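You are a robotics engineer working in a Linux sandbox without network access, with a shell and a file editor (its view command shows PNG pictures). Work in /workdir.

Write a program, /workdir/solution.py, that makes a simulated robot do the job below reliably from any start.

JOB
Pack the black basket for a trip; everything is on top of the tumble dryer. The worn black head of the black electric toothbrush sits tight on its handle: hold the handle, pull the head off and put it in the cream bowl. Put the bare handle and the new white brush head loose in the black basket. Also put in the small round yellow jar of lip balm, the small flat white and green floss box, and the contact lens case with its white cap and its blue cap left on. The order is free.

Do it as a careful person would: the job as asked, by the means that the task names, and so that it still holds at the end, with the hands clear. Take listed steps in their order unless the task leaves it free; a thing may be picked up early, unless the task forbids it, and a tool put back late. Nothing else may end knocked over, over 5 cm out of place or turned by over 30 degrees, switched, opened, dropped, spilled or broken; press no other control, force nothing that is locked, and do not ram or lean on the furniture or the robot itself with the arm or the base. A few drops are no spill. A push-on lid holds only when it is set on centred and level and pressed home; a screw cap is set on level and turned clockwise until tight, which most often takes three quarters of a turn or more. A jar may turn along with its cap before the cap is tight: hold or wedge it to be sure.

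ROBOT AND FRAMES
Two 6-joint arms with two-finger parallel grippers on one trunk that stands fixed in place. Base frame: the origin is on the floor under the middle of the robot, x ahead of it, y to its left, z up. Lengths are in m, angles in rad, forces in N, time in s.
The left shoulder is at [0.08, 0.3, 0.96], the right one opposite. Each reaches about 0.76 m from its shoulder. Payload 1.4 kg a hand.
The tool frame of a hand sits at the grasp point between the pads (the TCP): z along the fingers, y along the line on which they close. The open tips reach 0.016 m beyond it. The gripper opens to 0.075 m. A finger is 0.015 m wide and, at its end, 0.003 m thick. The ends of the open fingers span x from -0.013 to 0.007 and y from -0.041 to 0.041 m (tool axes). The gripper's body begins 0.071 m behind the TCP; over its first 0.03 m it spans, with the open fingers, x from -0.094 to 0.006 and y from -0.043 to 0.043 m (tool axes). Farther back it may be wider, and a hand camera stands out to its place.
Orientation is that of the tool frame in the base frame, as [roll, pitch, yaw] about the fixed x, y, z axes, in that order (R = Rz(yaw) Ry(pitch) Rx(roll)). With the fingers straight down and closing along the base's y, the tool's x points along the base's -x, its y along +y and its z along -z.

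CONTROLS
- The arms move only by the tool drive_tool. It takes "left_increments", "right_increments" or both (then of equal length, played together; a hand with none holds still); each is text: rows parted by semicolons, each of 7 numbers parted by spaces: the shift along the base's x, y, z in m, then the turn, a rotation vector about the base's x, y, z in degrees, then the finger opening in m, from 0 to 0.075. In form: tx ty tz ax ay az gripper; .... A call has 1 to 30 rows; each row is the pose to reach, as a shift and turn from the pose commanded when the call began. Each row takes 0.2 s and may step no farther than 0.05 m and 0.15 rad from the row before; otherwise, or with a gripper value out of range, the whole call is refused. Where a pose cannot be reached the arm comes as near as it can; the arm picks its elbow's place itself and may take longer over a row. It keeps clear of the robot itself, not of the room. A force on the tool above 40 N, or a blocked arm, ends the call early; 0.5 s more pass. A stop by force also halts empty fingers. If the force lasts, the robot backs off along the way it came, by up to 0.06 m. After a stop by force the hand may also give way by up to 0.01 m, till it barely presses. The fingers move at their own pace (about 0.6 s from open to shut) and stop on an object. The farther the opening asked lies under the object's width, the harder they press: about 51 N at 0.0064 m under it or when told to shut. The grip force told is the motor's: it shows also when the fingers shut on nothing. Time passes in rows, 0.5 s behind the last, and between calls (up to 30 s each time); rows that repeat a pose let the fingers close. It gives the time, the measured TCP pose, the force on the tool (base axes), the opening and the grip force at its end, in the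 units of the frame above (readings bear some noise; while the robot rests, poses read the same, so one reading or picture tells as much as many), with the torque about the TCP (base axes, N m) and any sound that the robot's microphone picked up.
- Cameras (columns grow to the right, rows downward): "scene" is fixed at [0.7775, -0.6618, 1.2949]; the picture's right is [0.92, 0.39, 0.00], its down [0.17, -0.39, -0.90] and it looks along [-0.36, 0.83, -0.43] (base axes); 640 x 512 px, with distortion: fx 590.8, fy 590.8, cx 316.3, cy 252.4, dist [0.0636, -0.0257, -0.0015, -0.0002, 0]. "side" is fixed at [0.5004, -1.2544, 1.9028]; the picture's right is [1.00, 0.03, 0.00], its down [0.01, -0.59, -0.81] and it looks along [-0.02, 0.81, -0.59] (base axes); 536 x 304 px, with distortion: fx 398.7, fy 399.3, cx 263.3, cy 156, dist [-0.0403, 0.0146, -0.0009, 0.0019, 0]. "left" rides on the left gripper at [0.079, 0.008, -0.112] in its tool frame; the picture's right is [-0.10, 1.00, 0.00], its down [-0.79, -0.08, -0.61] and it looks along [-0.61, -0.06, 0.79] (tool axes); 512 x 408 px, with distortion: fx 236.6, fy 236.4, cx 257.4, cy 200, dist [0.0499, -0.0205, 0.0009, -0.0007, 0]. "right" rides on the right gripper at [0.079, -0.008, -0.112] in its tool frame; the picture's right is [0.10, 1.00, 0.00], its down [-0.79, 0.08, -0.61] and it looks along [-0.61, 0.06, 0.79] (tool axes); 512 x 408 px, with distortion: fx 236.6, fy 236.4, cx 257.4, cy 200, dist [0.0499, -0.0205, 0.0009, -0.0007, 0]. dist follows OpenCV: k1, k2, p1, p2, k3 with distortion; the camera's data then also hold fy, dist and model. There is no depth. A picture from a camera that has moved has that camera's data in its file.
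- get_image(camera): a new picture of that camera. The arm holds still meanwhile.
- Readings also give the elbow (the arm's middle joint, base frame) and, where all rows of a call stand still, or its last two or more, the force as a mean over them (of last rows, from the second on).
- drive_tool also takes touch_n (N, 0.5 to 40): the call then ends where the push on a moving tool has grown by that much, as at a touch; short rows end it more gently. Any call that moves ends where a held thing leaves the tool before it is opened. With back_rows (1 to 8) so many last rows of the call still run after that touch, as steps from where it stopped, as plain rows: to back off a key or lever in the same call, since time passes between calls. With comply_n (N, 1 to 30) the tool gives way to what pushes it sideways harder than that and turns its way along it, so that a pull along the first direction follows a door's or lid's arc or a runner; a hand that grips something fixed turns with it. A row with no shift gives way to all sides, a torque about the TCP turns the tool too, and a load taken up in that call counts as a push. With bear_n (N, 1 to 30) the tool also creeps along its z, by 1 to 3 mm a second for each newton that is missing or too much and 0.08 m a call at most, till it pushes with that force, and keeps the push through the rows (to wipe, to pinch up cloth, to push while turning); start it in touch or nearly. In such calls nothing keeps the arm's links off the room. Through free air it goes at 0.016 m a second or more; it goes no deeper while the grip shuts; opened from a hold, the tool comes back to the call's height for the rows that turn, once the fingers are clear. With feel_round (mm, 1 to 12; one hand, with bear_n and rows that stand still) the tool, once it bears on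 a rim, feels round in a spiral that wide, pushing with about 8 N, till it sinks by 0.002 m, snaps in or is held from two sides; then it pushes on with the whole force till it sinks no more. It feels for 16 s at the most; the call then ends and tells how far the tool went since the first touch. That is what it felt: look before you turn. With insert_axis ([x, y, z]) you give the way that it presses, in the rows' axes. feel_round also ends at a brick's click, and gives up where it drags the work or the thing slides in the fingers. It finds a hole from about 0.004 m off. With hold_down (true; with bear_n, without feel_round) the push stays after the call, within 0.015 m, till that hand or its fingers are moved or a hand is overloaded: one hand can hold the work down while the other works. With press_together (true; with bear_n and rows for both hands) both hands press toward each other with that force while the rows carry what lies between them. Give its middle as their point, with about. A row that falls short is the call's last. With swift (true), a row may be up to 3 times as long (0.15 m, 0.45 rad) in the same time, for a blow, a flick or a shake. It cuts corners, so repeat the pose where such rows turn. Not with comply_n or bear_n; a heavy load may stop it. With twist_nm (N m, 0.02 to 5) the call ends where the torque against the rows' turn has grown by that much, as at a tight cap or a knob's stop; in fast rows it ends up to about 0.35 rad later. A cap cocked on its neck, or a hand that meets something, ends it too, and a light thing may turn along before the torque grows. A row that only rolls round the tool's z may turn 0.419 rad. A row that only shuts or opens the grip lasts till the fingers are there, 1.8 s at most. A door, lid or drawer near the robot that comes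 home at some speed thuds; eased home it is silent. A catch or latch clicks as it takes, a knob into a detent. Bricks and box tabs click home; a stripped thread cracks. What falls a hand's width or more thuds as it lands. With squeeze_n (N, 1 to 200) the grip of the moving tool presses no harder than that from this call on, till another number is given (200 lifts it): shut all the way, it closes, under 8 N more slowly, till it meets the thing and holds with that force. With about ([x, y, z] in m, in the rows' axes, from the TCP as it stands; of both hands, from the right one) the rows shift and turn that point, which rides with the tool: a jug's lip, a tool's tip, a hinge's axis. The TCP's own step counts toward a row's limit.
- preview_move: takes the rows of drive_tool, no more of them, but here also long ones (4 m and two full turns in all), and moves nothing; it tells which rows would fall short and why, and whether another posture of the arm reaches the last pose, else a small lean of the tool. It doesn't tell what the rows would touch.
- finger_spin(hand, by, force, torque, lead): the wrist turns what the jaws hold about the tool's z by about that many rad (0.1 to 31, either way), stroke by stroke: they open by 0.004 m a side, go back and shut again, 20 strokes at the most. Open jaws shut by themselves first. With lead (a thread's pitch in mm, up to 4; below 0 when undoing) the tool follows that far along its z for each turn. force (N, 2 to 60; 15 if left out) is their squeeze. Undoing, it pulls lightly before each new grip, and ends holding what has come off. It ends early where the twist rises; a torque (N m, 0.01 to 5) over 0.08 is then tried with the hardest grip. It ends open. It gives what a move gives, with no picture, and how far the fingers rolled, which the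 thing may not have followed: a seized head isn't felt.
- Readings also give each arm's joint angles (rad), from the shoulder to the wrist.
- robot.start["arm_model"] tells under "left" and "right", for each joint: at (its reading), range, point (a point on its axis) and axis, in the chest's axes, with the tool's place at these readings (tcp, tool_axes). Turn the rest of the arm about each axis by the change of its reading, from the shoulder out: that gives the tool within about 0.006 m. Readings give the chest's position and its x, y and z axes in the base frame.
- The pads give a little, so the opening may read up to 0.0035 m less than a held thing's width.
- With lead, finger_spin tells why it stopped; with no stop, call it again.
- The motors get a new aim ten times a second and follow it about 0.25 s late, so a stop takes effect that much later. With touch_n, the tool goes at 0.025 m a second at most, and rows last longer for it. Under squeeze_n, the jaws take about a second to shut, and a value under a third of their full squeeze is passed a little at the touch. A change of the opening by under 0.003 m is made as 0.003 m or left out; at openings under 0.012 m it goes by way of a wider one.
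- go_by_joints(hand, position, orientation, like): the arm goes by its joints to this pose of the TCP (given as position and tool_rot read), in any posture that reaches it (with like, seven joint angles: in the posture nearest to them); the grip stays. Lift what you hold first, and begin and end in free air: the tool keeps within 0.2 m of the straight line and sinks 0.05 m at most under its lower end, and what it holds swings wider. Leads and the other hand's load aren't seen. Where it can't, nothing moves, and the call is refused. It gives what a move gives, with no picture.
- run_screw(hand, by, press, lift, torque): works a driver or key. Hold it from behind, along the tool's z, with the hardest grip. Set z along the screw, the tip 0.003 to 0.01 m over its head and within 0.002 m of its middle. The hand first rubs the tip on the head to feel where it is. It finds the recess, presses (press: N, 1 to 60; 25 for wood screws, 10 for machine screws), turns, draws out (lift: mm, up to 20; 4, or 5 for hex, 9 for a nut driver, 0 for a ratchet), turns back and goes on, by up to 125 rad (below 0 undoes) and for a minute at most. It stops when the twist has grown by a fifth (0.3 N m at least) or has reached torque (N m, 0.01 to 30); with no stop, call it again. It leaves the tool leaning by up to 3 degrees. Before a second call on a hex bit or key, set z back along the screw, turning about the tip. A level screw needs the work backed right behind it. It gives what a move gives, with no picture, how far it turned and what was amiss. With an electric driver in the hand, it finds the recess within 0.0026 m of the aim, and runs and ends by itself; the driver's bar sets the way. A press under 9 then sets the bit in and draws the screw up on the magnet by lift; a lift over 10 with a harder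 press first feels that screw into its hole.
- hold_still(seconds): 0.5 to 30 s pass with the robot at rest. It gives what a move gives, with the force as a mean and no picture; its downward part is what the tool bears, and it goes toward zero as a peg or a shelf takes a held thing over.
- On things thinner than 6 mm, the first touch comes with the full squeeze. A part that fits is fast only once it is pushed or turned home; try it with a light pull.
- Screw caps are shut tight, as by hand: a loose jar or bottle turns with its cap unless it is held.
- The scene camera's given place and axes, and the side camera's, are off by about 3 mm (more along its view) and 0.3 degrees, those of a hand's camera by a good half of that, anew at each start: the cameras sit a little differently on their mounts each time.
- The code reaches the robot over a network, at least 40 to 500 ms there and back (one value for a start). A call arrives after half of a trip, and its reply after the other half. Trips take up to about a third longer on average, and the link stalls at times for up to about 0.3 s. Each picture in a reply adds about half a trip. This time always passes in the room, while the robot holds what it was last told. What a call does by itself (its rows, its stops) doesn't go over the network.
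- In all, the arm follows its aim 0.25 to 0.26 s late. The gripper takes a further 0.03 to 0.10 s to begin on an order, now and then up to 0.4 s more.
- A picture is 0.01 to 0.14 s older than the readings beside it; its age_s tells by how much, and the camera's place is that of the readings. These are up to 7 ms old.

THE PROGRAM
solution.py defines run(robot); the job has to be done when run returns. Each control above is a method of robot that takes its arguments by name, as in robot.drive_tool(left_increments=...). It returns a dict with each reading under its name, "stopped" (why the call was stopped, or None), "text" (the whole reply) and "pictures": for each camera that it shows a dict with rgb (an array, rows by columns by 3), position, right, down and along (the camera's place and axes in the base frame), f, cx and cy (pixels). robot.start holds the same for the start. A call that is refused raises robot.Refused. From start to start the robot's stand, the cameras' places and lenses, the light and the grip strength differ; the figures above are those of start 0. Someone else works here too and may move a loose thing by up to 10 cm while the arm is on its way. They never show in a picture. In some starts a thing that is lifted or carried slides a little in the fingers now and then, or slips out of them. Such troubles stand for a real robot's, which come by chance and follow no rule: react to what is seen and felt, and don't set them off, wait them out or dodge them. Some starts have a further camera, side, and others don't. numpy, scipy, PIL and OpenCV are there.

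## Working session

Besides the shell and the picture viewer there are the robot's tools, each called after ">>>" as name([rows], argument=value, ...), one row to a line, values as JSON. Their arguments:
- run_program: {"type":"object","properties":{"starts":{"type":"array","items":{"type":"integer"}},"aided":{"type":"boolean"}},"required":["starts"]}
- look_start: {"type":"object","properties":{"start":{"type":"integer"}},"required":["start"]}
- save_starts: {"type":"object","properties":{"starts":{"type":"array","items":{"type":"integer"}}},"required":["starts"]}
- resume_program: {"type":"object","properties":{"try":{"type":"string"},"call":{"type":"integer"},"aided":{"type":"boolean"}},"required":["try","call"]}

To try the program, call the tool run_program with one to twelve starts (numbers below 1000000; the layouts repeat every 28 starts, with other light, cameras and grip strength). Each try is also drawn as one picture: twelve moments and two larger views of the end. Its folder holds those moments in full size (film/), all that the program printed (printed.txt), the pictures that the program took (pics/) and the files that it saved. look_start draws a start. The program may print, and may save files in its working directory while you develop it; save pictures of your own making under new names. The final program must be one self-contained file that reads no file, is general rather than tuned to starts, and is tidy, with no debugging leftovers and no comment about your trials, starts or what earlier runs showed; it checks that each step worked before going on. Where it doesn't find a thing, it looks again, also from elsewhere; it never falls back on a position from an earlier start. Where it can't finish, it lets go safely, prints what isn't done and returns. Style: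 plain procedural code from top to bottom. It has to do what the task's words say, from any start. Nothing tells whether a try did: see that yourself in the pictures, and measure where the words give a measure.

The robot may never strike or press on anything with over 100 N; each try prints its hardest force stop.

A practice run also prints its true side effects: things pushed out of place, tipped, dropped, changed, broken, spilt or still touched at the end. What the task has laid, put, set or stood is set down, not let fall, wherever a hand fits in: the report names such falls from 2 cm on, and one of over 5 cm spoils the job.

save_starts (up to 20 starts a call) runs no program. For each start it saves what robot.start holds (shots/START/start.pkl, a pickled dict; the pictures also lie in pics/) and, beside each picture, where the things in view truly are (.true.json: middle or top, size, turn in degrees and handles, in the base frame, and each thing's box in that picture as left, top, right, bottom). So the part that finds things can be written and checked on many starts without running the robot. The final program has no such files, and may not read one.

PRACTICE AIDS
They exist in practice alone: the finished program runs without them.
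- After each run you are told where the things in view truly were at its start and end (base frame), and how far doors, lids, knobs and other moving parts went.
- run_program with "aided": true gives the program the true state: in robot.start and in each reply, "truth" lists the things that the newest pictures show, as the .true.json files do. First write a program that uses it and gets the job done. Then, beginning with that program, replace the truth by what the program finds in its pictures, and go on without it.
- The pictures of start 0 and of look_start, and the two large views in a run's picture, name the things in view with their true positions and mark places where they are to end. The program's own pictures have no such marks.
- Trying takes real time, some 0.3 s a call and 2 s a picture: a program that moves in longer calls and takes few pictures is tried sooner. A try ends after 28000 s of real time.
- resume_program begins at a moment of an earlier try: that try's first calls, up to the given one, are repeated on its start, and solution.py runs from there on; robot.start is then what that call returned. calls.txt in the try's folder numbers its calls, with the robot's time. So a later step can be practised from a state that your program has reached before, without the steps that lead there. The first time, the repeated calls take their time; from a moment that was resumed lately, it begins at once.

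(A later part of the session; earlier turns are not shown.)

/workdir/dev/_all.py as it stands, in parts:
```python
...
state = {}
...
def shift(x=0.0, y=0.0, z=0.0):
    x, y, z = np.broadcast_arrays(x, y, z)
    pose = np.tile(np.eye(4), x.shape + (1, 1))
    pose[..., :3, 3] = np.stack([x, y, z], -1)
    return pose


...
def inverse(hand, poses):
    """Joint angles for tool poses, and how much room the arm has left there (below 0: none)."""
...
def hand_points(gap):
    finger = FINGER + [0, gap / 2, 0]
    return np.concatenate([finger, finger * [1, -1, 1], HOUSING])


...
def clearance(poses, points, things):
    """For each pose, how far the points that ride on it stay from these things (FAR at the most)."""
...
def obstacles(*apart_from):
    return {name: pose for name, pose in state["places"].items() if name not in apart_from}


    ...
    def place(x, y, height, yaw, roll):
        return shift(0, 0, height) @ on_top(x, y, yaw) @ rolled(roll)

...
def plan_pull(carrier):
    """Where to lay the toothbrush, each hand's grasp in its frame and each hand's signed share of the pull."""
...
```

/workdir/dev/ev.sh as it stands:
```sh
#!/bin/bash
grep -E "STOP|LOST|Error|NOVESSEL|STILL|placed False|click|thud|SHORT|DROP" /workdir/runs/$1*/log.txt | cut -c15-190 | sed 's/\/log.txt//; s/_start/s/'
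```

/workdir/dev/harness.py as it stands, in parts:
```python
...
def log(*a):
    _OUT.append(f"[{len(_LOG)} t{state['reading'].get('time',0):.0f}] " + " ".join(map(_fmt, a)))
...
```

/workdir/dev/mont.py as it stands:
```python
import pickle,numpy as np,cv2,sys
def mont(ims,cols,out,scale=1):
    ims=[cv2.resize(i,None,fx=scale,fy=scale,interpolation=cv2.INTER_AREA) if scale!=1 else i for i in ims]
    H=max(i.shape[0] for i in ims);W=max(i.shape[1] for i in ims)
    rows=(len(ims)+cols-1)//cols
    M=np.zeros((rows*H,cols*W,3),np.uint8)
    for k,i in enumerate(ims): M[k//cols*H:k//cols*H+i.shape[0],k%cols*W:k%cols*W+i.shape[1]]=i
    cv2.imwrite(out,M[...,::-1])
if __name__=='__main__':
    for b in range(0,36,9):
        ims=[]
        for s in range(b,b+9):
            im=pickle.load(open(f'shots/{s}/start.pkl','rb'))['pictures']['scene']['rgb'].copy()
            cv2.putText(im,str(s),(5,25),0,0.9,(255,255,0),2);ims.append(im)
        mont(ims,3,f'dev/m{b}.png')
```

```bash
cd /workdir; ls runs | tail -8; dev/ev.sh 015; echo; grep -n "toothb\|handover" runs/015_start22/log.txt | head -5; awk '/pick toothbrush/{f=1} f' runs/015_start22/log.txt | cut -c1-200 | head -90
```

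```text
013_start19
013_start21
014_start19
014_start20
014_start21
015_start22
015_start23
015_start24
015s22:[24 t39] DROP floss <0.453,0.325,0.981|-0,17,0>
015s22:[25 t39] HEARD heard: thud
015s22:[27 t46] LOST floss <0.454,0.326,0.986|-0,18,0>
015s22:[63 t97] DROP lip balm <0.543,-0.023,0.954|67,36,0>
015s22:[66 t103] LOST lip balm <0.542,-0.024,0.953|67,36,0>
015s22:[102 t151] DROP lens case <0.447,-0.040,0.892|1,19,-1>
015s22:[105 t157] LOST lens case <0.448,-0.039,0.897|1,19,-0>
015s22:[141 t208] DROP new head <0.512,-0.122,0.959|-11,18,0>
015s22:[144 t212] LOST new head <0.512,-0.122,0.959|-11,18,0>
015s22:[180 t260] DROP toothbrush <0.453,0.228,0.942|2,30,0>
015s22:[181 t260] HEARD heard: thud, click, click
015s22:[183 t264] LOST toothbrush <0.455,0.228,0.946|2,31,0>
015s22:[227 t320] HEARD heard: thud, thud, thud, click
015s22:[230 t328] SHORT right hand out of reach, approached as far as the arm can: row 2 (row 2: joint 4 at its end (1 is at the shoulder); shor
015s22:[248 t359] SHORT right hand out of reach, approached as far as the arm can: row 5 (row 5: joint 4 at its end (1 is at the shoulder); shor
015s23:[24 t41] DROP floss <0.464,0.273,0.948|2,18,0>
015s23:[27 t47] LOST floss <0.464,0.273,0.950|2,18,0>
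015s23:[63 t100] DROP lip balm <0.540,-0.092,0.897|71,33,3>
015s23:[66 t106] LOST lip balm <0.541,-0.091,0.902|71,34,3>
015s23:[103 t160] DROP lens case <0.448,-0.101,0.927|-1,17,-1>
015s23:[106 t166] LOST lens case <0.448,-0.100,0.932|-1,18,-0>
015s23:[141 t214] DROP new head <0.509,-0.191,0.911|-13,17,-1>
015s23:[144 t218] LOST new head <0.509,-0.190,0.914|-13,18,-1>
015s23:[156 t232] STOP row 1 (right hand): the held thing left the tool; the commanded 
015s23:[192 t281] STOP row 6 (left hand): the held thing left the tool; the commanded p
015s23:[192 t281] HEARD heard: thud
015s23:[192 t285] DROP toothbrush <0.467,0.165,0.962|-1,32,0>
015s23:[195 t288] LOST toothbrush <0.467,0.165,0.962|-1,32,0>
015s23:[246 t366] DROP worn head <0.302,0.017,0.915|-63,41,0>
015s23:[247 t366] HEARD heard: thud
015s23:[249 t370] LOST worn head <0.302,0.017,0.916|-63,41,0>
015s23:[281 t416] DROP handle <0.390,-0.167,0.928|118,22,1>
015s23:[284 t420] LOST handle <0.391,-0.166,0.932|118,21,0>
015s24:[24 t40] DROP floss <0.511,0.224,0.971|1,18,0>
015s24:[25 t40] HEARD heard: thud
015s24:[27 t46] LOST floss <0.510,0.224,0.973|1,18,0>
015s24:[62 t95] DROP lip balm <0.596,-0.132,0.912|53,39,4>
015s24:[65 t100] LOST lip balm <0.597,-0.132,0.917|53,40,4>
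015s24:[100 t147] DROP lens case <0.499,-0.139,0.947|0,18,-0>
015s24:[103 t152] LOST lens case <0.499,-0.139,0.948|0,18,-0>
015s24:[140 t200] DROP new head <0.563,-0.224,0.924|-11,18,-0>
015s24:[143 t204] LOST new head <0.563,-0.224,0.927|-11,19,0>
015s24:[179 t251] DROP toothbrush <0.441,0.204,0.968|-16,24,-26>
015s24:[180 t251] HEARD heard: thud, thud, click
015s24:[182 t254] LOST toothbrush <0.441,0.203,0.971|-17,24,-26>
015s24:[192 t264] HEARD heard: click
015s24:[235 t332] DROP worn head <0.358,-0.008,0.948|-73,40,-1>
015s24:[236 t332] HEARD heard: thud, thud
015s24:[238 t335] LOST worn head <0.357,-0.008,0.949|-73,40,-0>
015s24:[270 t380] DROP handle <0.418,-0.190,0.911|108,22,1>
015s24:[273 t383] LOST handle <0.419,-0.190,0.915|108,22,1>

121:[170 t244] pick toothbrush -0.0081
123:[171 t249] grasp toothbrush left <0.458,0.228,0.866|1,32,-0>
129:[179 t258] handover plan -0.0224 [0.4393,-0.094,0.1121] [-49.,-29.]
131:[180 t260] DROP toothbrush <0.453,0.228,0.942|2,30,0>
133:[183 t264] LOST toothbrush <0.455,0.228,0.946|2,31,0>
[170 t244] pick toothbrush -0.0081
[170 t244] travel right 22 margin 0.0041 top 1.02
[171 t249] grasp toothbrush left <0.458,0.228,0.866|1,32,-0>
[171 t249] travel left 11 margin 0.0030 top 1.021
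[173 t252] look left  |baske 1,7,2 |mug 13,4 |bowl 3,15 |tooth -1,9,1
[176 t255] down True 0.0012 miss [-0.0003,0.0002,-0.0012] [-4.2, 1.1, 3.4] press 0.0047
[178 t256] peek left  |baske 1,7,2 |bowl 3,15
[179 t258] gap 0.0274 54.6
[179 t258] handover plan -0.0224 [0.4393,-0.094,0.1121] [-49.,-29.]
[179 t258] travel left 22 margin 0.0030 top 0.9896
[180 t260] DROP toothbrush <0.453,0.228,0.942|2,30,0>
[181 t260] HEARD heard: thud, click, click
[183 t264] LOST toothbrush <0.455,0.228,0.946|2,31,0>
[183 t264] travel left 8 margin 0.0100 top 0.9940
[185 t266] look left  |baske 0,8,2 |bowl -4,13 |tooth -4,17,3
[185 t266] pick toothbrush -0.0713
[185 t266] grasp toothbrush left <0.455,0.152,0.868|2,31,-5>
[185 t266] travel left 13 margin 0.0029 top 0.9962
[187 t270] look left  |baske -0,8,2 |bowl -6,11 |tooth -4,7,1
[190 t274] down True 0.0088 miss [-0.005,0.0044,-0.0091] [-8.8, 4.6, 7.4] press 0.0173
[193 t277] pick toothbrush -0.0361
[193 t277] grasp toothbrush left <0.456,0.144,0.868|-0,25,3>
[193 t277] travel left 5 margin 0.0030 top 0.9256
[195 t279] look left  |baske -0,8,-179 |bowl -15,4 |tooth -5,7,1
[198 t283] down False 0.0138 miss [0.0075,0.0028,-0.0136] [-7.7, 1.9, 13.2] press 0.0274
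[201 t287] pick toothbrush -0.0727
[201 t287] grasp toothbrush left <0.454,0.145,0.869|-0,32,-5>
[201 t287] travel left 7 margin 0.0015 top 0.9300
[203 t289] look left  |baske -1,8,-178 |bowl -10,11 |tooth -4,9,1
[206 t292] down True 0.0087 miss [-0.0068,0.0037,-0.009] [-5.3, 2.0, 7.0] press 0.0163
[209 t296] pick toothbrush -0.0714
[209 t296] grasp toothbrush left <0.454,0.146,0.869|-0,32,-5>
[209 t296] travel left 4 margin 0.0030 top 0.9259
[211 t297] look left  |baske -6,10,-178 |bowl -15,7 |tooth -8,8,1
[213 t299] down False 0.0200 miss [0.0039,0.0011,-0.0203] [-6.1, 3.8, 7.3] press 0.0253
[216 t303] pick toothbrush -0.0736
[216 t303] grasp toothbrush left <0.452,0.145,0.869|-0,27,-5>
[216 t303] travel left 5 margin 0.0011 top 0.9402
[218 t305] look left  |baske 2,8,-178 |bowl -17,6 |tooth -4,9,1
[221 t308] down True 0.0053 miss [-0.001,0.0023,-0.0055] [-7.0, 3.4, 5.3] press 0.0131
[223 t309] peek left  |baske 1,9,-178 |bowl -17,6
[224 t310] gap 0.0338 54.9
[224 t310] handover plan -0.0257 [0.3766,-0.0368,0.1287] [-39.,-28.]
[224 t310] travel left 17 margin 0.0026 top 0.9958
[225 t315] travel right 27 margin 0.0030 top 1.021
[227 t320] HEARD heard: thud, thud, thud, click
[230 t328] SHORT right hand out of reach, approached as far as the arm can: row 2 (row 2: joint 4 at its end (1 is at the shoulder); shor
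[231 t328] peek right  |baske 127,63,-177 |bowl -17,6 ||held tooth 95,87,944 y-128 t26/89 foot0.0
[232 t330] handover gap 0.0000
[234 t333] travel right 26 margin 0.0030 top 1.02
[236 t342] pull plan -0.0147 [0.4003,-0.1079] [-59.,40.,21.,0.] 0.7486
[236 t342] travel left 9 margin 0.0079 top 0.9894
[238 t349] set down toothbrush [-0.0072,0.0029,-0.0267] 0.0286
[240 t350] peek left  |baske 129,217,-128 |bowl ||held tooth 139,-58,878 y-156 t2/89 foot0.0
[242 t351] look left  |mug 12,5
[244 t355] down False 0.0341 miss [-0.0129,0.0161,-0.0338] [3.9, -2.4, 6.4] press 0.0319
[247 t359] pick toothbrush -0.0081
[247 t359] travel right 9 margin 0.0100 top 1.079
[248 t359] SHORT right hand out of reach, approached as far as the arm can: row 5 (row 5: joint 4 at its end (1 is at the shoulder); shor
[248 t360] grasp toothbrush left <0.383,-0.072,0.867|-58,32,-0>
[248 t360] travel left 7 margin 0.0030 top 0.9489
[250 t362] look left  |baske -1,-0,-179 |mug 9,5
[250 t362] travel left 23 margin 0.0030 top 1.02
[251 t369] travel right 12 margin 0.0100 top 1.131
[253 t372] look right  |baske 2,2,-178
[253 t372] travel right 8 margin 0.0100 top 1.04
[255 t374] look right  |baske 4,4,-178
[255 t374] travel right 8 margin 0.0100 top 1.041
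[257 t377] look right  |baske 5,6,-178 |mug 3,12
[257 t377] travel right 10 margin 0.0100 top 1.009
[259 t380] look right  |baske 5,5,-178
[259 t380] travel right 10 margin 0.0100 top 1.04
[261 t383] look right  |baske 4,5,-178 |mug 8,16
[261 t383] travel right 11 margin 0.0100 top 1.039
[263 t387] look right  |baske 5,5,-178
[263 t387] travel right 11 margin 0.0100 top 1.003
[265 t390] look right  |baske 5,5,-178 |mug 16,22
[265 t390] travel right 12 margin 0.0100 top 1.02
[267 t394] look right  |baske 5,5,-178
[267 t394] travel right 14 margin 0.0100 top 1.02
[268 t398] travel left 7 margin 0.0100 top 1.04
[270 t400] look left  |baske 5,4,-178 |bowl -5,16
[270 t400] travel left 8 margin 0.0100 top 1.039
[272 t402] look left  |baske 5,5,-178 |bowl -13,16
[272 t402] travel left 10 margin 0.0100 top 1.01
[274 t405] look left  |mug 14,15 |bowl -8,19
[274 t405] travel left 10 margin 0.0100 top 1.04
[276 t409] look left  |baske 5,5,-178 |bowl -14,11
[276 t409] travel left 11 margin 0.0100 top 1.039
[278 t412] look left  |bowl -15,19
```

```bash
cd /workdir; cat dev/pics.py; cat dev/tr.py; ls runs/015_start22 | head; cd dev; python tr.py 015_start22 178 232 tooth 2>&1 | head -40
```

```text
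from lib import *
run=sys.argv[1];cols=3;scale=float(sys.argv[2])
st,L=pickle.load(open(glob.glob(f'/workdir/runs/{run}*/log.pkl')[0],'rb'))
ims=[]
for i in (map(int,sys.argv[3:]) if len(sys.argv)>3 else [i+1 for i,l in enumerate(L) if l[0]=='get_image']):
    n,k,o,sn=L[i-1];im=(255*(o['pictures'][k['camera']]['rgb']/255.)**.65).astype(np.uint8)
    cv2.putText(im,f"{i}{k['camera'][0]}",(5,395),0,0.9,(255,255,0),2);ims.append(im)
mont(ims,int(3/scale+.01),'/workdir/dev/v.png',scale)
from lib import *
run,a,b,keys=sys.argv[1],int(sys.argv[2]),int(sys.argv[3]),sys.argv[4].split(',')
st,L=pickle.load(open(glob.glob(f'/workdir/runs/{run}*/log.pkl')[0],'rb'))
for i in range(a,min(b,len(L))+1):
    n,k,o,sn=L[i-1]
    if n=='get_image':
        print(i,k['camera'][0],sn['reading']['time'],*[f"{t['name'][:14]} {t['centre']} y{t['yaw']} t{t['tilt']};" for t in o['truth'] if any(x in t['name'] for x in keys) and 'centre' in t])
calls.txt
film
film.png
log.pkl
log.txt
pics
printed.txt
solution.py
178 l 255.9 electric tooth [0.506, 0.22, 0.866] y-90.0 t89; tooth mug [0.7, -0.1, 0.898] y-90.0 t0;
185 l 266.1 electric tooth [0.507, 0.137, 0.864] y-91.0 t90; tooth mug [0.7, -0.1, 0.898] y-90.0 t0;
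187 l 270.2 electric tooth [0.507, 0.137, 0.864] y-91.0 t90; tooth mug [0.7, -0.1, 0.898] y-90.0 t0;
195 l 278.9 electric tooth [0.507, 0.137, 0.864] y-91.0 t90; tooth mug [0.7, -0.1, 0.898] y-90.0 t0;
203 l 288.8 electric tooth [0.507, 0.137, 0.864] y-91.0 t90; tooth mug [0.7, -0.1, 0.898] y-90.0 t0;
211 l 296.9 electric tooth [0.507, 0.137, 0.864] y-91.0 t90; tooth mug [0.7, -0.1, 0.898] y-90.0 t0;
218 l 304.7 electric tooth [0.507, 0.137, 0.864] y-91.0 t90; tooth mug [0.7, -0.1, 0.898] y-90.0 t0;
223 l 308.9 electric tooth [0.507, 0.137, 0.864] y-91.0 t90; tooth mug [0.7, -0.1, 0.898] y-90.0 t0;
231 r 328.5 electric tooth [0.268, -0.053, 0.016] y8.0 t89; tooth mug [0.7, -0.1, 0.898] y-90.0 t0;
```

```bash
cd /workdir/dev; python pics.py 015_start22 0.8 185 187 195 218 223 231
```

```text
(no output)
```

View /workdir/dev/v.png

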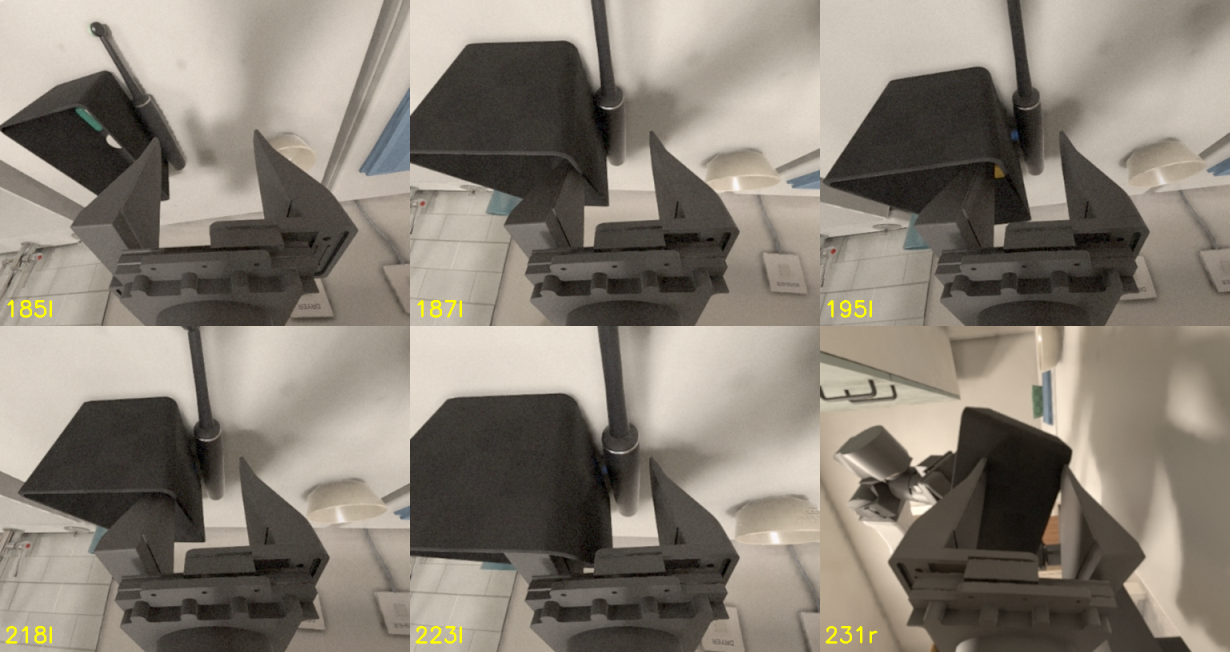

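```bash
cd /workdir; awk '/DROP worn/{f=1} f' runs/015_start23/log.txt | grep -v travel | cut -c1-160 | head -30; cd dev; python tr.py 015_start23 192 200 electric; python tr.py 015_start23 235 280 worn | head -20;  python tr.py 015_start24 178 200 electric; python tr.py 015_start24 225 260 worn | head
```

```text
[246 t366] DROP worn head <0.302,0.017,0.915|-63,41,0>
[247 t366] HEARD heard: thud
[249 t370] LOST worn head <0.302,0.017,0.916|-63,41,0>
[251 t373] look left  |baske 8,-6,-1 ||held handl -0,-7,-3 y180 t11/90 foot0.856
[253 t376] look left  |baske 9,-7,-1 |bowl 11,-6 ||held handl -0,-8,-3 y179 t11/90 foot0.856
[255 t379] look left  |baske 9,-8,-1 |bowl 14,-9 ||held handl 0,-8,-4 y179 t11/90 foot0.856
[257 t382] look left  |baske 9,-8,-1 |bowl 13,-9 ||held handl 0,-8,-4 y179 t11/90 foot0.856
[259 t385] look left  |baske 9,-8,-1 |bowl 13,-11 ||held handl 0,-8,-3 y179 t11/90 foot0.856
[261 t389] look left  |baske 9,-8,-1 |bowl 15,-8 ||held handl 0,-8,-3 y179 t11/90 foot0.856
[263 t392] look left  |baske 9,-9,-1 |bowl 15,-10 ||held handl 1,-8,-4 y179 t11/90 foot0.856
[265 t396] look left  |baske 10,-8,-1 |bowl 13,-10 ||held handl -0,-8,-4 y179 t11/90 foot0.856
[270 t404] set down handle [-0.0026,-0.0016,0.0018] 0.0070
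[272 t405] peek right  |baske 10,-8,-1 |bowl 13,-10 ||held handl 0,-8,-4 y179 t1/89 foot0.844
[274 t407] look right  |baske 10,-7,-1
[277 t411] down True 0.0007 miss [-0.0016,0.0014,-0.0007] [-1.0, -0.7, 0.3] press -0.0031
[279 t412] peek right  |baske 10,-7,-1 |bowl 13,-10
[280 t414] gap 0.0273 55.7
[280 t414] plan handle right merit -0.0716 [-0.0039,0.0052,0.0152] [-36.,26.,4.,14.] 0.0112
[281 t416] DROP handle <0.390,-0.167,0.928|118,22,1>
[284 t420] LOST handle <0.391,-0.166,0.932|118,21,0>
[286 t424] look right 
[288 t428] look right  |baske 12,-6,-1 |handl 6,-9,-1
[288 t428] pick handle -0.0082
[288 t428] grasp handle right <0.372,-0.177,0.864|115,19,0>
[291 t436] look right  |baske 12,-6,-1 |handl 1,-7,-0
[294 t440] down True -0.0001 miss [-0.0005,0.0006,-0.] [4.0, 0.2, 4.5] press 0.0041
[296 t441] peek right  |baske 12,-6,-1 |bowl 13,-10
[297 t442] gap 0.0270 56.3
[297 t442] plan handle right merit -0.0681 [-0.0058,0.005,0.0132] [-37.,24.,5.,19.] 0.0011
[300 t451] look right  |baske 11,-7,-2 |mug 18,-22 |bowl 20,-7 ||held handl 6,-8,-2 y-42 t24/71 foot0.948
197 l 290.3 electric tooth [0.483, 0.109, 0.864] y-94.0 t90;
199 l 293.8 electric tooth [0.483, 0.109, 0.864] y-94.0 t90;
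237 l 353.4 worn brush hea [0.332, -0.058, 0.866] y29.0 t90;
251 l 372.8
253 l 376.2
255 l 379.0
257 l 382.3
259 l 385.4
261 l 388.9
263 l 392.5
265 l 396.0
272 r 405.2
274 r 407.1
279 r 412.2
184 l 256.7 electric tooth [0.441, 0.051, 0.864] y82.0 t90;
186 l 260.3 electric tooth [0.441, 0.051, 0.864] y82.0 t90;
191 l 264.5 electric tooth [0.441, 0.051, 0.864] y82.0 t90;
199 r 282.9 electric tooth [0.438, 0.239, 0.986] y64.0 t87;
225 l 319.0 worn brush hea [0.377, -0.082, 0.865] y17.0 t90;
240 l 337.8
242 l 341.2
244 l 343.9
246 l 347.1
248 l 350.2
250 l 353.5
252 l 357.2
254 l 360.6
```

```bash
cd /workdir; sed -n '/\[141 t/,/\[172 t/p' runs/015_start23/log.txt | cut -c1-170; grep -h "held thing left" runs/*/log.txt | wc -l; grep -H -A1 "held thing left" runs/*/log.txt | cut -c1-150; grep -H "pull plan" runs/01[2-5]*/log.txt | cut -c1-130
```

```text
[141 t214] DROP new head <0.509,-0.191,0.911|-13,17,-1>
[144 t218] LOST new head <0.509,-0.190,0.914|-13,18,-1>
[144 t218] travel right 8 margin 0.0100 top 0.9925
[146 t221] look right  |baske 6,-8,-1 |mug 15,-13 |new h 3,-9,-2
[146 t221] pick new head -0.0029
[146 t221] grasp new head right <0.515,-0.180,0.865|-28,19,0>
[146 t221] travel right 10 margin 0.0100 top 0.9893
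[148 t224] look right  |new h 11,-16,-2
[148 t224] pick new head -0.0042
[148 t224] grasp new head right <0.603,-0.202,0.865|-28,29,0>
[148 t224] travel right 7 margin 0.0100 top 0.9199
[150 t227] look right  |mug 8,-22 |new h 7,-18,-2
[153 t231] down True 0.0000 miss [0.0014,0.0007,0.] [-13.0, -3.5, 0.4] press 0.0118
[155 t232] peek right  |baske 6,-8,-1 |bowl 18,8
[156 t232] STOP row 1 (right hand): the held thing left the tool; the commanded 
[156 t235] gap 0.0000 2.9
[158 t237] pick new head -0.0039
[158 t237] grasp new head right <0.600,-0.204,0.865|-28,28,0>
[158 t237] travel right 4 margin 0.0100 top 0.9206
[160 t239] look right  |mug 10,-18 |new h 8,-16,-14
[163 t243] down True 0.0012 miss [-0.0023,-0.0011,-0.0013] [-0.7, -0.1, 1.4] press 0.0104
[165 t244] peek right  |baske 6,-8,-1 |bowl 18,8
[166 t247] gap 0.0086 38.1
[166 t247] plan new head right merit -0.0314 [-0.0203,0.0076,0.016] [-29.,28.,-0.,0.] 0.0149
[166 t247] travel right 20 margin 0.0011 top 0.9759
[168 t253] look right  |baske 7,-8,-1 |mug |bowl 19,-2 |tooth 11,-6,-2 ||held new h 13,-2,5 y-115 t1/90 foot0.944
[174 t260] placed True <-0.032,0.007,0.042|9,28,0> miss [-0.0009,-0.0015,-0.0054] [5.2, 5.6, 8.4] 0.0175
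[175 t260] peek right  |baske 7,-8,-1 |bowl 19,-2 ||held new h 14,-4,3 y-67 t0/89 foot0.869
[182 t267] peek right  |baske 7,-8,-1 |bowl 19,-2
[182 t267] pick toothbrush -0.0081
[182 t267] travel right 19 margin 0.0007 top 1.02
[183 t272] grasp toothbrush left <0.470,0.166,0.865|-2,32,-0>
[183 t272] travel left 13 margin 0.0030 top 1.017
[185 t275] look left  |baske 6,-7,-1 |mug |bowl 17,-3 |tooth 7,-6,-1
[188 t279] down True 0.0013 miss [0.0024,0.001,-0.0013] [-9.3, 3.0, 5.0] press 0.0061
[190 t280] peek left  |baske 6,-7,-1 |bowl 17,-3
[191 t281] gap 0.0273 56.2
[191 t281] handover plan -0.0270 [0.412,-0.1235,0.135] [-51.,-31.]
[191 t281] travel left 21 margin 0.0006 top 0.9998
[192 t281] STOP row 6 (left hand): the held thing left the tool; the commanded p
[192 t281] HEARD heard: thud
[192 t285] DROP toothbrush <0.467,0.165,0.962|-1,32,0>
[195 t288] LOST toothbrush <0.467,0.165,0.962|-1,32,0>
[195 t288] travel left 8 margin 0.0100 top 0.9928
[197 t290] look left  |baske 6,-7,-1 |bowl 12,-5 |tooth 8,-5,-1
[197 t290] pick toothbrush -0.1168
[197 t290] grasp toothbrush left <0.442,0.110,0.872|-5,22,-15>
[197 t290] travel left 9 margin 0.0030 top 0.9946
[199 t294] look left  |baske 5,-7,-1 |bowl 6,-10 |tooth 5,-7,-1
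[202 t297] down True 0.0020 miss [0.0028,-0.0023,-0.002] [-6.1, 3.7, 5.2] press 0.0097
[204 t298] peek left  |baske 5,-7,-1 |bowl 6,-10
[205 t300] gap 0.0268 55.7
[205 t300] handover plan -0.0327 [0.3729,-0.0599,0.1448] [-40.,-30.]
[205 t300] travel left 18 margin 0.0014 top 1.012
[206 t305] travel right 27 margin 0.0030 top 1.016
[212 t317] peek right  |baske 5,-7,-1 |bowl 6,-10 ||held tooth 5,2,7 y-9 t28/89 foot0.976
[213 t319] handover gap 0.0270
[215 t321] travel left 17 margin 0.0030 top 1.046
[216 t326] pull plan -0.0304 [0.3842,-0.1616] [-61.,40.,21.,-0.] 0.8353
[216 t326] travel right 22 margin 0.0042 top 0.9966
[220 t336] set down toothbrush [-0.0036,-0.0005,-0.0051] 0.0093
[222 t337] peek right  |baske 5,-7,-1 |bowl ||held tooth -2,-3,-7 y178 t1/89 foot0.857
[224 t338] look right  |baske 6,-5,-1
[227 t342] down True -0.0002 miss [-0.0004,-0.0001,0.0005] [0.3, 0.4, 3.5] press -0.0038
[229 t343] peek right  |baske 6,-5,-1 |bowl
[230 t344] gap 0.0270 55.4
[230 t344] grasp toothbrush left <0.337,-0.066,0.865|-62,40,0>
[230 t344] travel left 20 margin 0.0010 top 1.021
[232 t349] look left  |baske 8,-6,-1 |mug 14,-16 |tooth 3,-4,179
[235 t353] down True 0.0034 miss [-0.0012,0.0005,-0.0034] [-4.9, 6.4, 3.2] press 0.0072
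[237 t353] peek left  |baske 8,-6,-1 |bowl 6,-10
[238 t355] gap 0.0101 54.5
[240 t357] pull [-0.009,0.,0.004,0.002,-0.02,0.] [-0.005,-0.,0.002,-0.002,0.026,0.003] 0.0101 0.0270 False
[241 t359] pull [-0.017,0.001,0.009,0.011,-0.053,0.] [-0.012,-0.001,0.003,0.002,0.068,0.005] 0.0104 0.0270 False
[242 t360] pull [-0.025,0.002,0.016,0.015,-0.093,-0.002] [-0.019,0.,0.007,0.004,0.111,0.006] 0.0104 0.0270 False
[243 t362] pull [-0.033,0.003,0.022,0.02,-0.131,-0.004] [-0.026,0.001,0.01,0.01,0.153,0.006] 0.0101 0.0270 False
[244 t363] pull [-0.041,0.005,0.029,0.03,-0.17,-0.01] [-0.033,0.002,0.014,0.014,0.195,0.006] 0.0101 0.0270 False
[245 t363] HEARD heard: pop
[245 t364] pull [-0.095,0.004,0.007,0.011,-0.022,-0.004] [0.02,-0.002,0.007,0.003,0.003,-0.009] 0.0101 0.0270 True
[245 t364] plan worn head left merit -0.0727 [-0.0032,-0.0018,0.0094] [22.,24.,-9.,2.] 0.0345
[245 t364] travel left 24 margin 0.0012 top 0.9738
[246 t366] DROP worn head <0.302,0.017,0.915|-63,41,0>
[247 t366] HEARD heard: thud
[249 t370] LOST worn head <0.302,0.017,0.916|-63,41,0>
[249 t370] travel left 11 margin 0.0100 top 0.9926
[251 t373] look left  |baske 8,-6,-1 ||held handl -0,-7,-3 y180 t11/90 foot0.856
[251 t373] travel left 12 margin 0.0100 top 1.04
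[253 t376] look left  |baske 9,-7,-1 |bowl 11,-6 ||held handl -0,-8,-3 y179 t11/90 foot0.856
[253 t376] travel left 8 margin 0.0100 top 1.04
[255 t379] look left  |baske 9,-8,-1 |bowl 14,-9 ||held handl 0,-8,-4 y179 t11/90 foot0.856
[255 t379] travel left 10 margin 0.0100 top 1.01
[257 t382] look left  |baske 9,-8,-1 |bowl 13,-9 ||held handl 0,-8,-4 y179 t11/90 foot0.856
[257 t382] travel left 10 margin 0.0100 top 1.04
[259 t385] look left  |baske 9,-8,-1 |bowl 13,-11 ||held handl 0,-8,-3 y179 t11/90 foot0.856
[259 t385] travel left 11 margin 0.0100 top 1.041
[261 t389] look left  |baske 9,-8,-1 |bowl 15,-8 ||held handl 0,-8,-3 y179 t11/90 foot0.856
[261 t389] travel left 11 margin 0.0100 top 1.004
[263 t392] look left  |baske 9,-9,-1 |bowl 15,-10 ||held handl 1,-8,-4 y179 t11/90 foot0.856
[263 t392] travel left 12 margin 0.0100 top 1.02
[265 t396] look left  |baske 10,-8,-1 |bowl 13,-10 ||held handl -0,-8,-4 y179 t11/90 foot0.856
[265 t396] travel left 14 margin 0.0100 top 1.02
[266 t400] travel right 5 margin 0.0030 top 0.8907
[270 t404] set down handle [-0.0026,-0.0016,0.0018] 0.0070
[272 t405] peek right  |baske 10,-8,-1 |bowl 13,-10 ||held handl 0,-8,-4 y179 t1/89 foot0.844
[274 t407] look right  |baske 10,-7,-1
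[277 t411] down True 0.0007 miss [-0.0016,0.0014,-0.0007] [-1.0, -0.7, 0.3] press -0.0031
[279 t412] peek right  |baske 10,-7,-1 |bowl 13,-10
[280 t414] gap 0.0273 55.7
[280 t414] plan handle right merit -0.0716 [-0.0039,0.0052,0.0152] [-36.,26.,4.,14.] 0.0112
[280 t414] travel right 29 margin 0.0030 top 0.9996
[281 t416] DROP handle <0.390,-0.167,0.928|118,22,1>
[284 t420] LOST handle <0.391,-0.166,0.932|118,21,0>
[284 t420] travel right 18 margin 0.0100 top 0.9920
[286 t424] look right 
[286 t424] travel right 7 margin 0.0100 top 1.04
[288 t428] look right  |baske 12,-6,-1 |handl 6,-9,-1
[288 t428] pick handle -0.0082
[288 t428] grasp handle right <0.372,-0.177,0.864|115,19,0>
[288 t428] travel right 18 margin 0.0100 top 1.035
[291 t436] look right  |baske 12,-6,-1 |handl 1,-7,-0
[294 t440] down True -0.0001 miss [-0.0005,0.0006,-0.] [4.0, 0.2, 4.5] press 0.0041
[296 t441] peek right  |baske 12,-6,-1 |bowl 13,-10
[297 t442] gap 0.0270 56.3
[297 t442] plan handle right merit -0.0681 [-0.0058,0.005,0.0132] [-37.,24.,5.,19.] 0.0011
[297 t442] travel right 29 margin 0.0030 top 0.9998
[300 t451] look right  |baske 11,-7,-2 |mug 18,-22 |bowl 20,-7 ||held handl 6,-8,-2 y-42 t24/71 foot0.948
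[306 t458] placed True <-0.011,0.008,0.048|2,25,6> miss [-0.002,-0.0036,-0.007] [1.7, 1.0, 2.3] 0.0077
[307 t458] peek right  |baske 11,-7,-2 |bowl 20,-7 ||held handl 5,-10,-3 y-12 t8/83 foot0.867
[314 t466] peek right  |baske 11,-7,-2 |bowl 20,-7
[314 t466] travel left 7 margin 0.0100 top 1.04
[316 t468] look left  |baske 11,-8,-2 |bowl 18,-9
[316 t468] travel left 8 margin 0.0100 top 1.041
[318 t471] look left  |baske 11,-8,-2 |bowl 18,-8
[318 t471] travel left 10 margin 0.0100 top 1.009
[320 t474] look left  |baske 11,-8,-2 |bowl 17,-8
[320 t474] travel left 10 margin 0.0100 top 1.02
[321 t477] travel right 17 margin 0.0100 top 1.04
[323 t482] look right  |baske 11,-7,-2
[323 t482] travel right 8 margin 0.0100 top 1.038
[325 t485] look right  |baske 11,-7,-1 |mug 15,-11
[325 t485] travel right 10 margin 0.0100 top 1.006
[327 t488] look right  |baske 11,-7,-1 |mug 19,-13
[327 t488] travel right 10 margin 0.0100 top 1.02
[328 t492] packed ['floss', 'lip balm', 'lens case', 'new head', 'handle']
cpu 51
5
runs/011_start11/log.txt:[48 t84] STOP row 4 (right hand): the held thing left the tool; the commanded 
runs/011_start11/log.txt-[49 t88] LOST lip balm <0.543,-0.078,0.926|74,31,2>
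--
runs/011_start9/log.txt:[51 t80] STOP row 5 (right hand): the held thing left the tool; the commanded 
runs/011_start9/log.txt-[52 t86] LOST lip balm <0.533,-0.198,0.951|97,28,-4>
--
runs/014_start19/log.txt:[192 t282] STOP row 5 (right hand): the held thing left the tool; the commanded 
runs/014_start19/log.txt-[193 t286] LOST handle <0.391,-0.100,0.952|124,22,1>
--
runs/015_start23/log.txt:[156 t232] STOP row 1 (right hand): the held thing left the tool; the commanded 
runs/015_start23/log.txt-[156 t235] gap 0.0000 2.9
--
runs/015_start23/log.txt:[192 t281] STOP row 6 (left hand): the held thing left the tool; the commanded p
runs/015_start23/log.txt-[192 t281] HEARD heard: thud
runs/012_start13/log.txt:[118 t165] pull plan -0.0300 [0.3899,-0.106] [-54.,40.,22.,-1.] 0.9105
runs/012_start14/log.txt:[125 t172] pull plan -0.0345 [0.3902,-0.158] [-58.,40.,19.,-0.] 0.8796
runs/012_start15/log.txt:[131 t202] pull plan -0.0501 [0.4053,0.1272] [-100.,34.,24.,-6.] 0.0230
runs/012_start16/log.txt:[127 t209] pull plan -0.0315 [0.4024,-0.1056] [-52.,39.,20.,-0.] 0.8470
runs/012_start17/log.txt:[123 t227] pull plan -0.0264 [0.3872,-0.155] [-61.,40.,21.,-0.] 0.8797
runs/012_start18/log.txt:[121 t209] pull plan -0.0569 [0.4035,0.1391] [-103.,30.,28.,-6.] 0.0000
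runs/013_start19/log.txt:[23 t36] pull plan 0.0279 [0.446,-0.0148,0.1349] [-45.,-33.,120.] 0.0861
runs/013_start21/log.txt:[23 t37] pull plan 0.0285 [0.5185,0.1726,0.1535] [-36.,-26.,114.] 0.0153
runs/014_start19/log.txt:[131 t206] pull plan -0.0257 [0.3853,-0.097] [-56.,40.,22.,-0.] 0.6777
runs/014_start20/log.txt:[133 t239] pull plan -0.0358 [0.373,-0.175] [-70.,38.,25.,1.] 0.9163
runs/014_start21/log.txt:[135 t206] pull plan -0.0347 [0.4105,-0.1887] [-71.,39.,23.,0.] 0.8165
runs/015_start22/log.txt:[236 t342] pull plan -0.0147 [0.4003,-0.1079] [-59.,40.,21.,0.] 0.7486
runs/015_start23/log.txt:[216 t326] pull plan -0.0304 [0.3842,-0.1616] [-61.,40.,21.,-0.] 0.8353
runs/015_start24/log.txt:[203 t290] pull plan -0.0416 [0.4163,-0.1864] [-72.,39.,23.,-2.] 0.6702
```

```bash
cd /workdir; grep -h " pull " runs/014_start19/log.txt runs/014_start20/log.txt runs/014_start21/log.txt runs/015_start23/log.txt runs/015_start24/log.txt | cut -c1-170; cat dev/lib.py; cat dev/t2.py | head -40
```

```text
[131 t206] pull plan -0.0257 [0.3853,-0.097] [-56.,40.,22.,-0.] 0.6777
[155 t238] pull [-0.005,-0.001,0.006,-0.001,-0.022,-0.001] [-0.002,-0.001,0.004,-0.001,0.021,-0.] 0.0102 0.0270 False
[156 t240] pull [-0.011,-0.001,0.011,0.002,-0.051,-0.001] [-0.006,-0.001,0.006,-0.,0.05,0.006] 0.0102 0.0270 False
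[157 t241] pull [-0.017,-0.001,0.017,0.007,-0.086,0.001] [-0.011,-0.001,0.009,0.,0.085,0.011] 0.0099 0.0270 False
[158 t242] pull [-0.022,-0.001,0.023,0.01,-0.125,-0.001] [-0.014,-0.001,0.013,0.004,0.119,0.016] 0.0102 0.0270 False
[159 t244] pull [-0.027,-0.001,0.031,0.011,-0.161,-0.003] [-0.019,-0.,0.017,0.01,0.157,0.02] 0.0099 0.0270 False
[160 t245] pull [-0.075,-0.003,0.008,-0.003,-0.02,0.004] [0.038,-0.001,0.01,0.015,0.002,-0.012] 0.0099 0.0270 True
[133 t239] pull plan -0.0358 [0.373,-0.175] [-70.,38.,25.,1.] 0.9163
[157 t276] pull [-0.009,-0.,0.005,0.007,-0.019,0.] [-0.005,-0.002,0.002,-0.009,0.026,0.001] 0.0101 0.0272 False
[158 t278] pull [-0.018,-0.001,0.01,0.017,-0.053,-0.008] [-0.013,-0.002,0.004,-0.009,0.063,0.001] 0.0101 0.0272 False
[159 t280] pull [-0.027,0.,0.016,0.027,-0.09,-0.018] [-0.021,-0.001,0.007,-0.005,0.102,-0.001] 0.0101 0.0272 False
[160 t281] pull [-0.036,0.002,0.023,0.04,-0.132,-0.024] [-0.028,0.,0.012,0.004,0.136,0.002] 0.0101 0.0272 False
[161 t283] pull [-0.045,0.004,0.03,0.052,-0.169,-0.029] [-0.036,0.001,0.015,0.006,0.184,-0.005] 0.0099 0.0272 False
[162 t285] pull [-0.103,-0.001,0.006,0.004,-0.018,-0.009] [0.008,0.002,0.007,0.01,0.008,-0.009] 0.0099 0.0272 True
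[135 t206] pull plan -0.0347 [0.4105,-0.1887] [-71.,39.,23.,0.] 0.8165
[160 t241] pull [-0.007,-0.001,0.006,0.009,-0.025,0.004] [-0.003,-0.001,0.005,-0.007,0.022,0.004] 0.0103 0.0273 False
[161 t243] pull [-0.023,-0.002,0.005,0.01,-0.017,0.007] [-0.,-0.002,0.005,-0.008,0.024,0.004] 0.0103 0.0273 False
[162 t244] pull [-0.032,-0.001,0.01,0.016,-0.049,0.002] [-0.007,-0.001,0.008,-0.004,0.061,0.009] 0.0105 0.0270 False
[163 t246] pull [-0.04,-0.001,0.016,0.024,-0.081,0.001] [-0.014,0.,0.01,0.,0.098,0.01] 0.0100 0.0270 False
[164 t247] pull [-0.046,-0.,0.022,0.03,-0.118,-0.01] [-0.02,-0.,0.013,0.,0.134,0.008] 0.0100 0.0270 False
[165 t249] pull [-0.055,-0.,0.03,0.044,-0.156,-0.021] [-0.027,-0.,0.016,0.001,0.18,0.01] 0.0100 0.0270 False
[166 t250] pull [-0.108,-0.003,0.01,-0.002,-0.015,0.003] [0.025,-0.001,0.01,0.003,-0.003,-0.01] 0.0100 0.0270 True
[216 t326] pull plan -0.0304 [0.3842,-0.1616] [-61.,40.,21.,-0.] 0.8353
[240 t357] pull [-0.009,0.,0.004,0.002,-0.02,0.] [-0.005,-0.,0.002,-0.002,0.026,0.003] 0.0101 0.0270 False
[241 t359] pull [-0.017,0.001,0.009,0.011,-0.053,0.] [-0.012,-0.001,0.003,0.002,0.068,0.005] 0.0104 0.0270 False
[242 t360] pull [-0.025,0.002,0.016,0.015,-0.093,-0.002] [-0.019,0.,0.007,0.004,0.111,0.006] 0.0104 0.0270 False
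[243 t362] pull [-0.033,0.003,0.022,0.02,-0.131,-0.004] [-0.026,0.001,0.01,0.01,0.153,0.006] 0.0101 0.0270 False
[244 t363] pull [-0.041,0.005,0.029,0.03,-0.17,-0.01] [-0.033,0.002,0.014,0.014,0.195,0.006] 0.0101 0.0270 False
[245 t364] pull [-0.095,0.004,0.007,0.011,-0.022,-0.004] [0.02,-0.002,0.007,0.003,0.003,-0.009] 0.0101 0.0270 True
[203 t290] pull plan -0.0416 [0.4163,-0.1864] [-72.,39.,23.,-2.] 0.6702
[228 t323] pull [-0.005,0.,0.005,0.007,-0.021,0.003] [-0.001,-0.001,0.004,-0.003,0.018,0.004] 0.0099 0.0270 False
[229 t324] pull [-0.009,-0.001,0.01,0.014,-0.054,0.002] [-0.004,-0.001,0.006,-0.002,0.044,0.008] 0.0099 0.0270 False
[230 t325] pull [-0.024,0.,0.014,0.016,-0.058,-0.004] [0.011,-0.001,0.007,0.001,0.031,-0.001] 0.0115 0.0270 False
[231 t326] pull [-0.031,-0.001,0.016,0.02,-0.077,-0.003] [0.006,-0.001,0.01,0.005,0.063,0.009] 0.0084 0.0270 False
[232 t327] pull [-0.038,-0.001,0.018,0.025,-0.097,-0.004] [0.,-0.,0.014,0.01,0.103,0.017] 0.0084 0.0270 False
[233 t329] pull [-0.045,-0.001,0.021,0.031,-0.119,-0.008] [-0.006,-0.,0.019,0.009,0.147,0.021] 0.0087 0.0270 False
[234 t330] pull [-0.087,-0.,0.009,0.005,-0.023,0.002] [0.045,-0.005,0.009,-0.009,-0.,-0.005] 0.0087 0.0270 True
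import glob,types,pickle,numpy as np,cv2,sys,time
src=''.join(open(f).read() for f in sorted(glob.glob('/workdir/src/[0-9]_*.py')))
open('/workdir/dev/_all.py','w').write(src)
sys.path.insert(0,'/workdir/dev')
import _all as S
from mont import mont
def truth_poses(truth):
    t={x['name']:x for x in truth};o={}
    def put(n,k,dy):
        if k in t and 'centre' in t[k]: o[n]=(t[k]['centre'][0],t[k]['centre'][1],np.radians(t[k]['yaw']+dy),t[k]['centre'][2])
    put('basket','black brush basket',0);put('bowl','lather bowl',0);put('mug','tooth mug',0);put('lip balm','lip balm jar',0);put('floss','sealed floss box',90);put('toothbrush','electric toothbrush',90);put('new head','new brush head',180);put('worn head','worn brush head',90)
    if 'white lens case cap' in t and 'blue lens case cap' in t:
        a,b=np.array(t['white lens case cap']['centre']),np.array(t['blue lens case cap']['centre']);o['lens case']=(*(a+b)[:2]/2,np.arctan2(*(b-a)[1::-1]),(a+b)[2]/2)
    return o
def show(view,poses,k=1.5,g=.7,col=(255,0,0)):
    im=cv2.resize((255*(view['lens']['rgb']/255.)**g).astype(np.uint8),None,fx=k,fy=k,interpolation=cv2.INTER_CUBIC)
    for n,T in poses:
        rel=S.inv(view['camera'])@T;p,_,_=S.outline(view,n,rel,3)
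        for u in (S.pixels(view,S.moved(rel,p))+.5)*k: cv2.circle(im,(int(u[0]),int(u[1])),1,col,-1)
    return im
from lib import *
np.set_printoptions(suppress=True,linewidth=160,precision=3)
S.log=lambda *a:print(*[np.round(x,3) if isinstance(x,(float,np.ndarray)) else x for x in a])
DEG=S.DEG
def setup(k):
    st=pickle.load(open(f'/workdir/shots/{k}/start.pkl','rb'))
    S.begin(types.SimpleNamespace(start=st))
    bx,by=[(.53,-.02),(.48,.08),(.48,.03)][k]
    P=lambda x,y,a=0:S.on_top(bx+x,by+y,a*DEG)
    S.state['places'].update({'basket':P(0,0),'bowl':P(.12,.24),'mug':P(.22,-.18),'lip balm':P(.06,-.11),'lens case':P(-.03,-.12),'floss':P(-.01,.24),'new head':P(.039,-.211,168),'toothbrush':P(.026,.14)})
def report(h,v,way):
    n,g=S.state['held'][h];P=S.state['places'][v]@way
    rest=way[-1]@g;c=S.moved(rest,S.middle_of(n)[None])[0]
    print('   rest',c,'yaw %.0f tilt %.0f'%(S.heading(rest)/DEG,np.arccos(rest[2,2])/DEG),'room',S.inverse(h,P)[1][[0,-1]],'free',S.clearance(P,S.hand_points(S.release_gap(h)),S.obstacles()).min().round(4),S.clearance(P,S.load_points(h),S.obstacles()).min().round(4))
    return S.shift(c[0],c[1],S.FLOOR)@S.turn('z',S.heading(rest))@S.shift(-S.middle_of(n)[0])
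if __name__=='__main__':
  for k in range(3):
    setup(k)
    for n,h in (('floss','left'),('lip balm','right'),('lens case','right'),('new head','right')):
        t0=time.time();m,g,w=max([(*S.plan_grasp(h,n,o),o[3]) for o in S.THINGS[n]["grips"]],key=lambda p:p[0]);t1=time.time()
        G=S.state['places'].pop(n)@g
        print(k,n,'grasp %.3f'%m,'yaw %.0f pitch %.0f roll %.0f'%(np.arctan2(-G[0,1],G[1,1])/DEG,np.arctan2(-G[2,0],-G[2,2])/DEG,np.arcsin(G[2,1])/DEG),w,S.inverse(h,G)[1].round(2),'%.1fs'%(t1-t0))
        S.state['held'][h]=(n,S.inv(g));S.state['reading']=dict(S.state['reading'],**{h+'_finger_gap':w-.001})
        m,way=S.plan_placing(h,'basket');S.state['packed'][n]=report(h,'basket',way);del S.state['held'][h]
        print('   %.1fs'%(time.time()-t1))
```

```bash
cd /workdir/dev; cat > t8.py <<'E'
from lib import *
np.set_printoptions(suppress=True,linewidth=160,precision=3)
DEG=S.DEG
S.log=lambda *a:print(*[np.round(x,3) if isinstance(x,(float,np.ndarray)) else x for x in a])
def load(run,key):
    d=glob.glob(f'/workdir/runs/{run}*')[0]
    st,L=pickle.load(open(d+'/log.pkl','rb'))
    i=int([l for l in open(d+'/log.txt') if key in l][0].split()[0][1:])
    S.state.clear();S.state.update(pickle.loads(pickle.dumps(L[i][3])));S.state['reading']=L[i-1][2]
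    return i
def show_pull(place,grasps,shares):
    th=S.obstacles();b=S.state['places']['basket'][:2,3]
    for h,off in (('left',S.HEAD_ON_HANDLE),('right',0)):
        st=np.array([place@S.shift(p*S.PULL*shares[h],0,0.015) for p in (0,.5,.75,1)])
        print('   ',h,'rel',((st@S.shift(off))[[0,2],:2,3]-b).ravel(),'room',S.inverse(h,st@grasps[h])[1],'free',S.clearance(st@grasps[h],S.hand_points(.02),th))
if __name__=='__main__':
  for run in sys.argv[1:]:
    load(run,'pull plan');print(run,S.state['places']['basket'][:2,3],np.array(S.state['known top']).ravel()-np.tile(S.state['places']['basket'][:2,3],2))
    kt=S.state['known top'];by=S.state['places']['basket'][1,3]
    bo=S.best_of
    for side in 'LR':
        def b2(m,lo,hi,*a):
            lo,hi=lo.copy(),hi.copy()
            if side=='L': lo[1]=by
            else: hi[1]=by
            return bo(m,lo,hi,*a)
        S.best_of=b2;t=time.time();show_pull(*S.plan_pull('right'));print('    %.1fs'%(time.time()-t))
    S.best_of=bo
E
python t8.py 014_start21 014_start19 014_start20
```

```text
014_start21 [ 0.538 -0.01 ] [-0.139 -0.236  0.267  0.273]
pull plan -0.04 [0.414 0.141] [-103.   36.   27.   -8.] 0.029
    left rel [-0.098  0.264 -0.097  0.268] room [0.177 0.17  0.167 0.164] free [0.03 0.03 0.03 0.03]
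    right rel [-0.124  0.151 -0.15   0.037] room [0.215 0.804 0.865 0.906] free [0.03  0.021 0.026 0.03 ]
    3.0s
pull plan -0.037 [ 0.409 -0.217] [-77.  40.  22.  -0.] 0.82
    left rel [-0.153 -0.094 -0.175  0.002] room [0.85  1.076 1.046 0.935] free [0.022 0.03  0.03  0.03 ]
    right rel [-0.128 -0.207 -0.123 -0.228] room [0.369 0.343 0.322 0.301] free [0.03 0.03 0.03 0.03]
    3.0s
014_start19 [0.477 0.075] [-0.13  -0.22   0.25   0.285]
pull plan -0.13 [0.347 0.214] [-101.   20.   33.   -5.] 0.0
    left rel [-0.108  0.252 -0.108  0.252] room [0.129 0.129 0.129 0.129] free [0.03 0.03 0.03 0.03]
    right rel [-0.13   0.138 -0.154  0.021] room [0.19  0.874 1.095 1.108] free [0.028 0.021 0.03  0.03 ]
    3.2s
pull plan -0.027 [ 0.383 -0.108] [-58.  40.  23.  -3.] 0.799
    left rel [-0.155 -0.085 -0.206 -0.003] room [0.87  0.618 0.507 0.406] free [0.03 0.03 0.03 0.03]
    right rel [-0.094 -0.183 -0.081 -0.204] room [0.34  0.293 0.27  0.247] free [0.03 0.03 0.03 0.03]
    3.1s
014_start20 [0.486 0.025] [-0.132 -0.221  0.266  0.292]
pull plan -0.074 [0.355 0.171] [-102.   23.   32.   -5.] 0.064
    left rel [-0.108  0.26  -0.106  0.267] room [0.221 0.204 0.196 0.188] free [0.03 0.03 0.03 0.03]
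    right rel [-0.132  0.146 -0.155  0.036] room [0.449 1.035 1.086 1.021] free [0.03  0.023 0.03  0.03 ]
    3.4s
pull plan -0.035 [ 0.387 -0.164] [-64.  40.  23.  -1.] 0.845
    left rel [-0.151 -0.085 -0.196  0.006] room [1.132 0.839 0.71  0.592] free [0.025 0.03  0.03  0.03 ]
    right rel [-0.099 -0.189 -0.091 -0.205] room [0.241 0.204 0.185 0.167] free [0.03 0.03 0.03 0.03]
    3.4s
```

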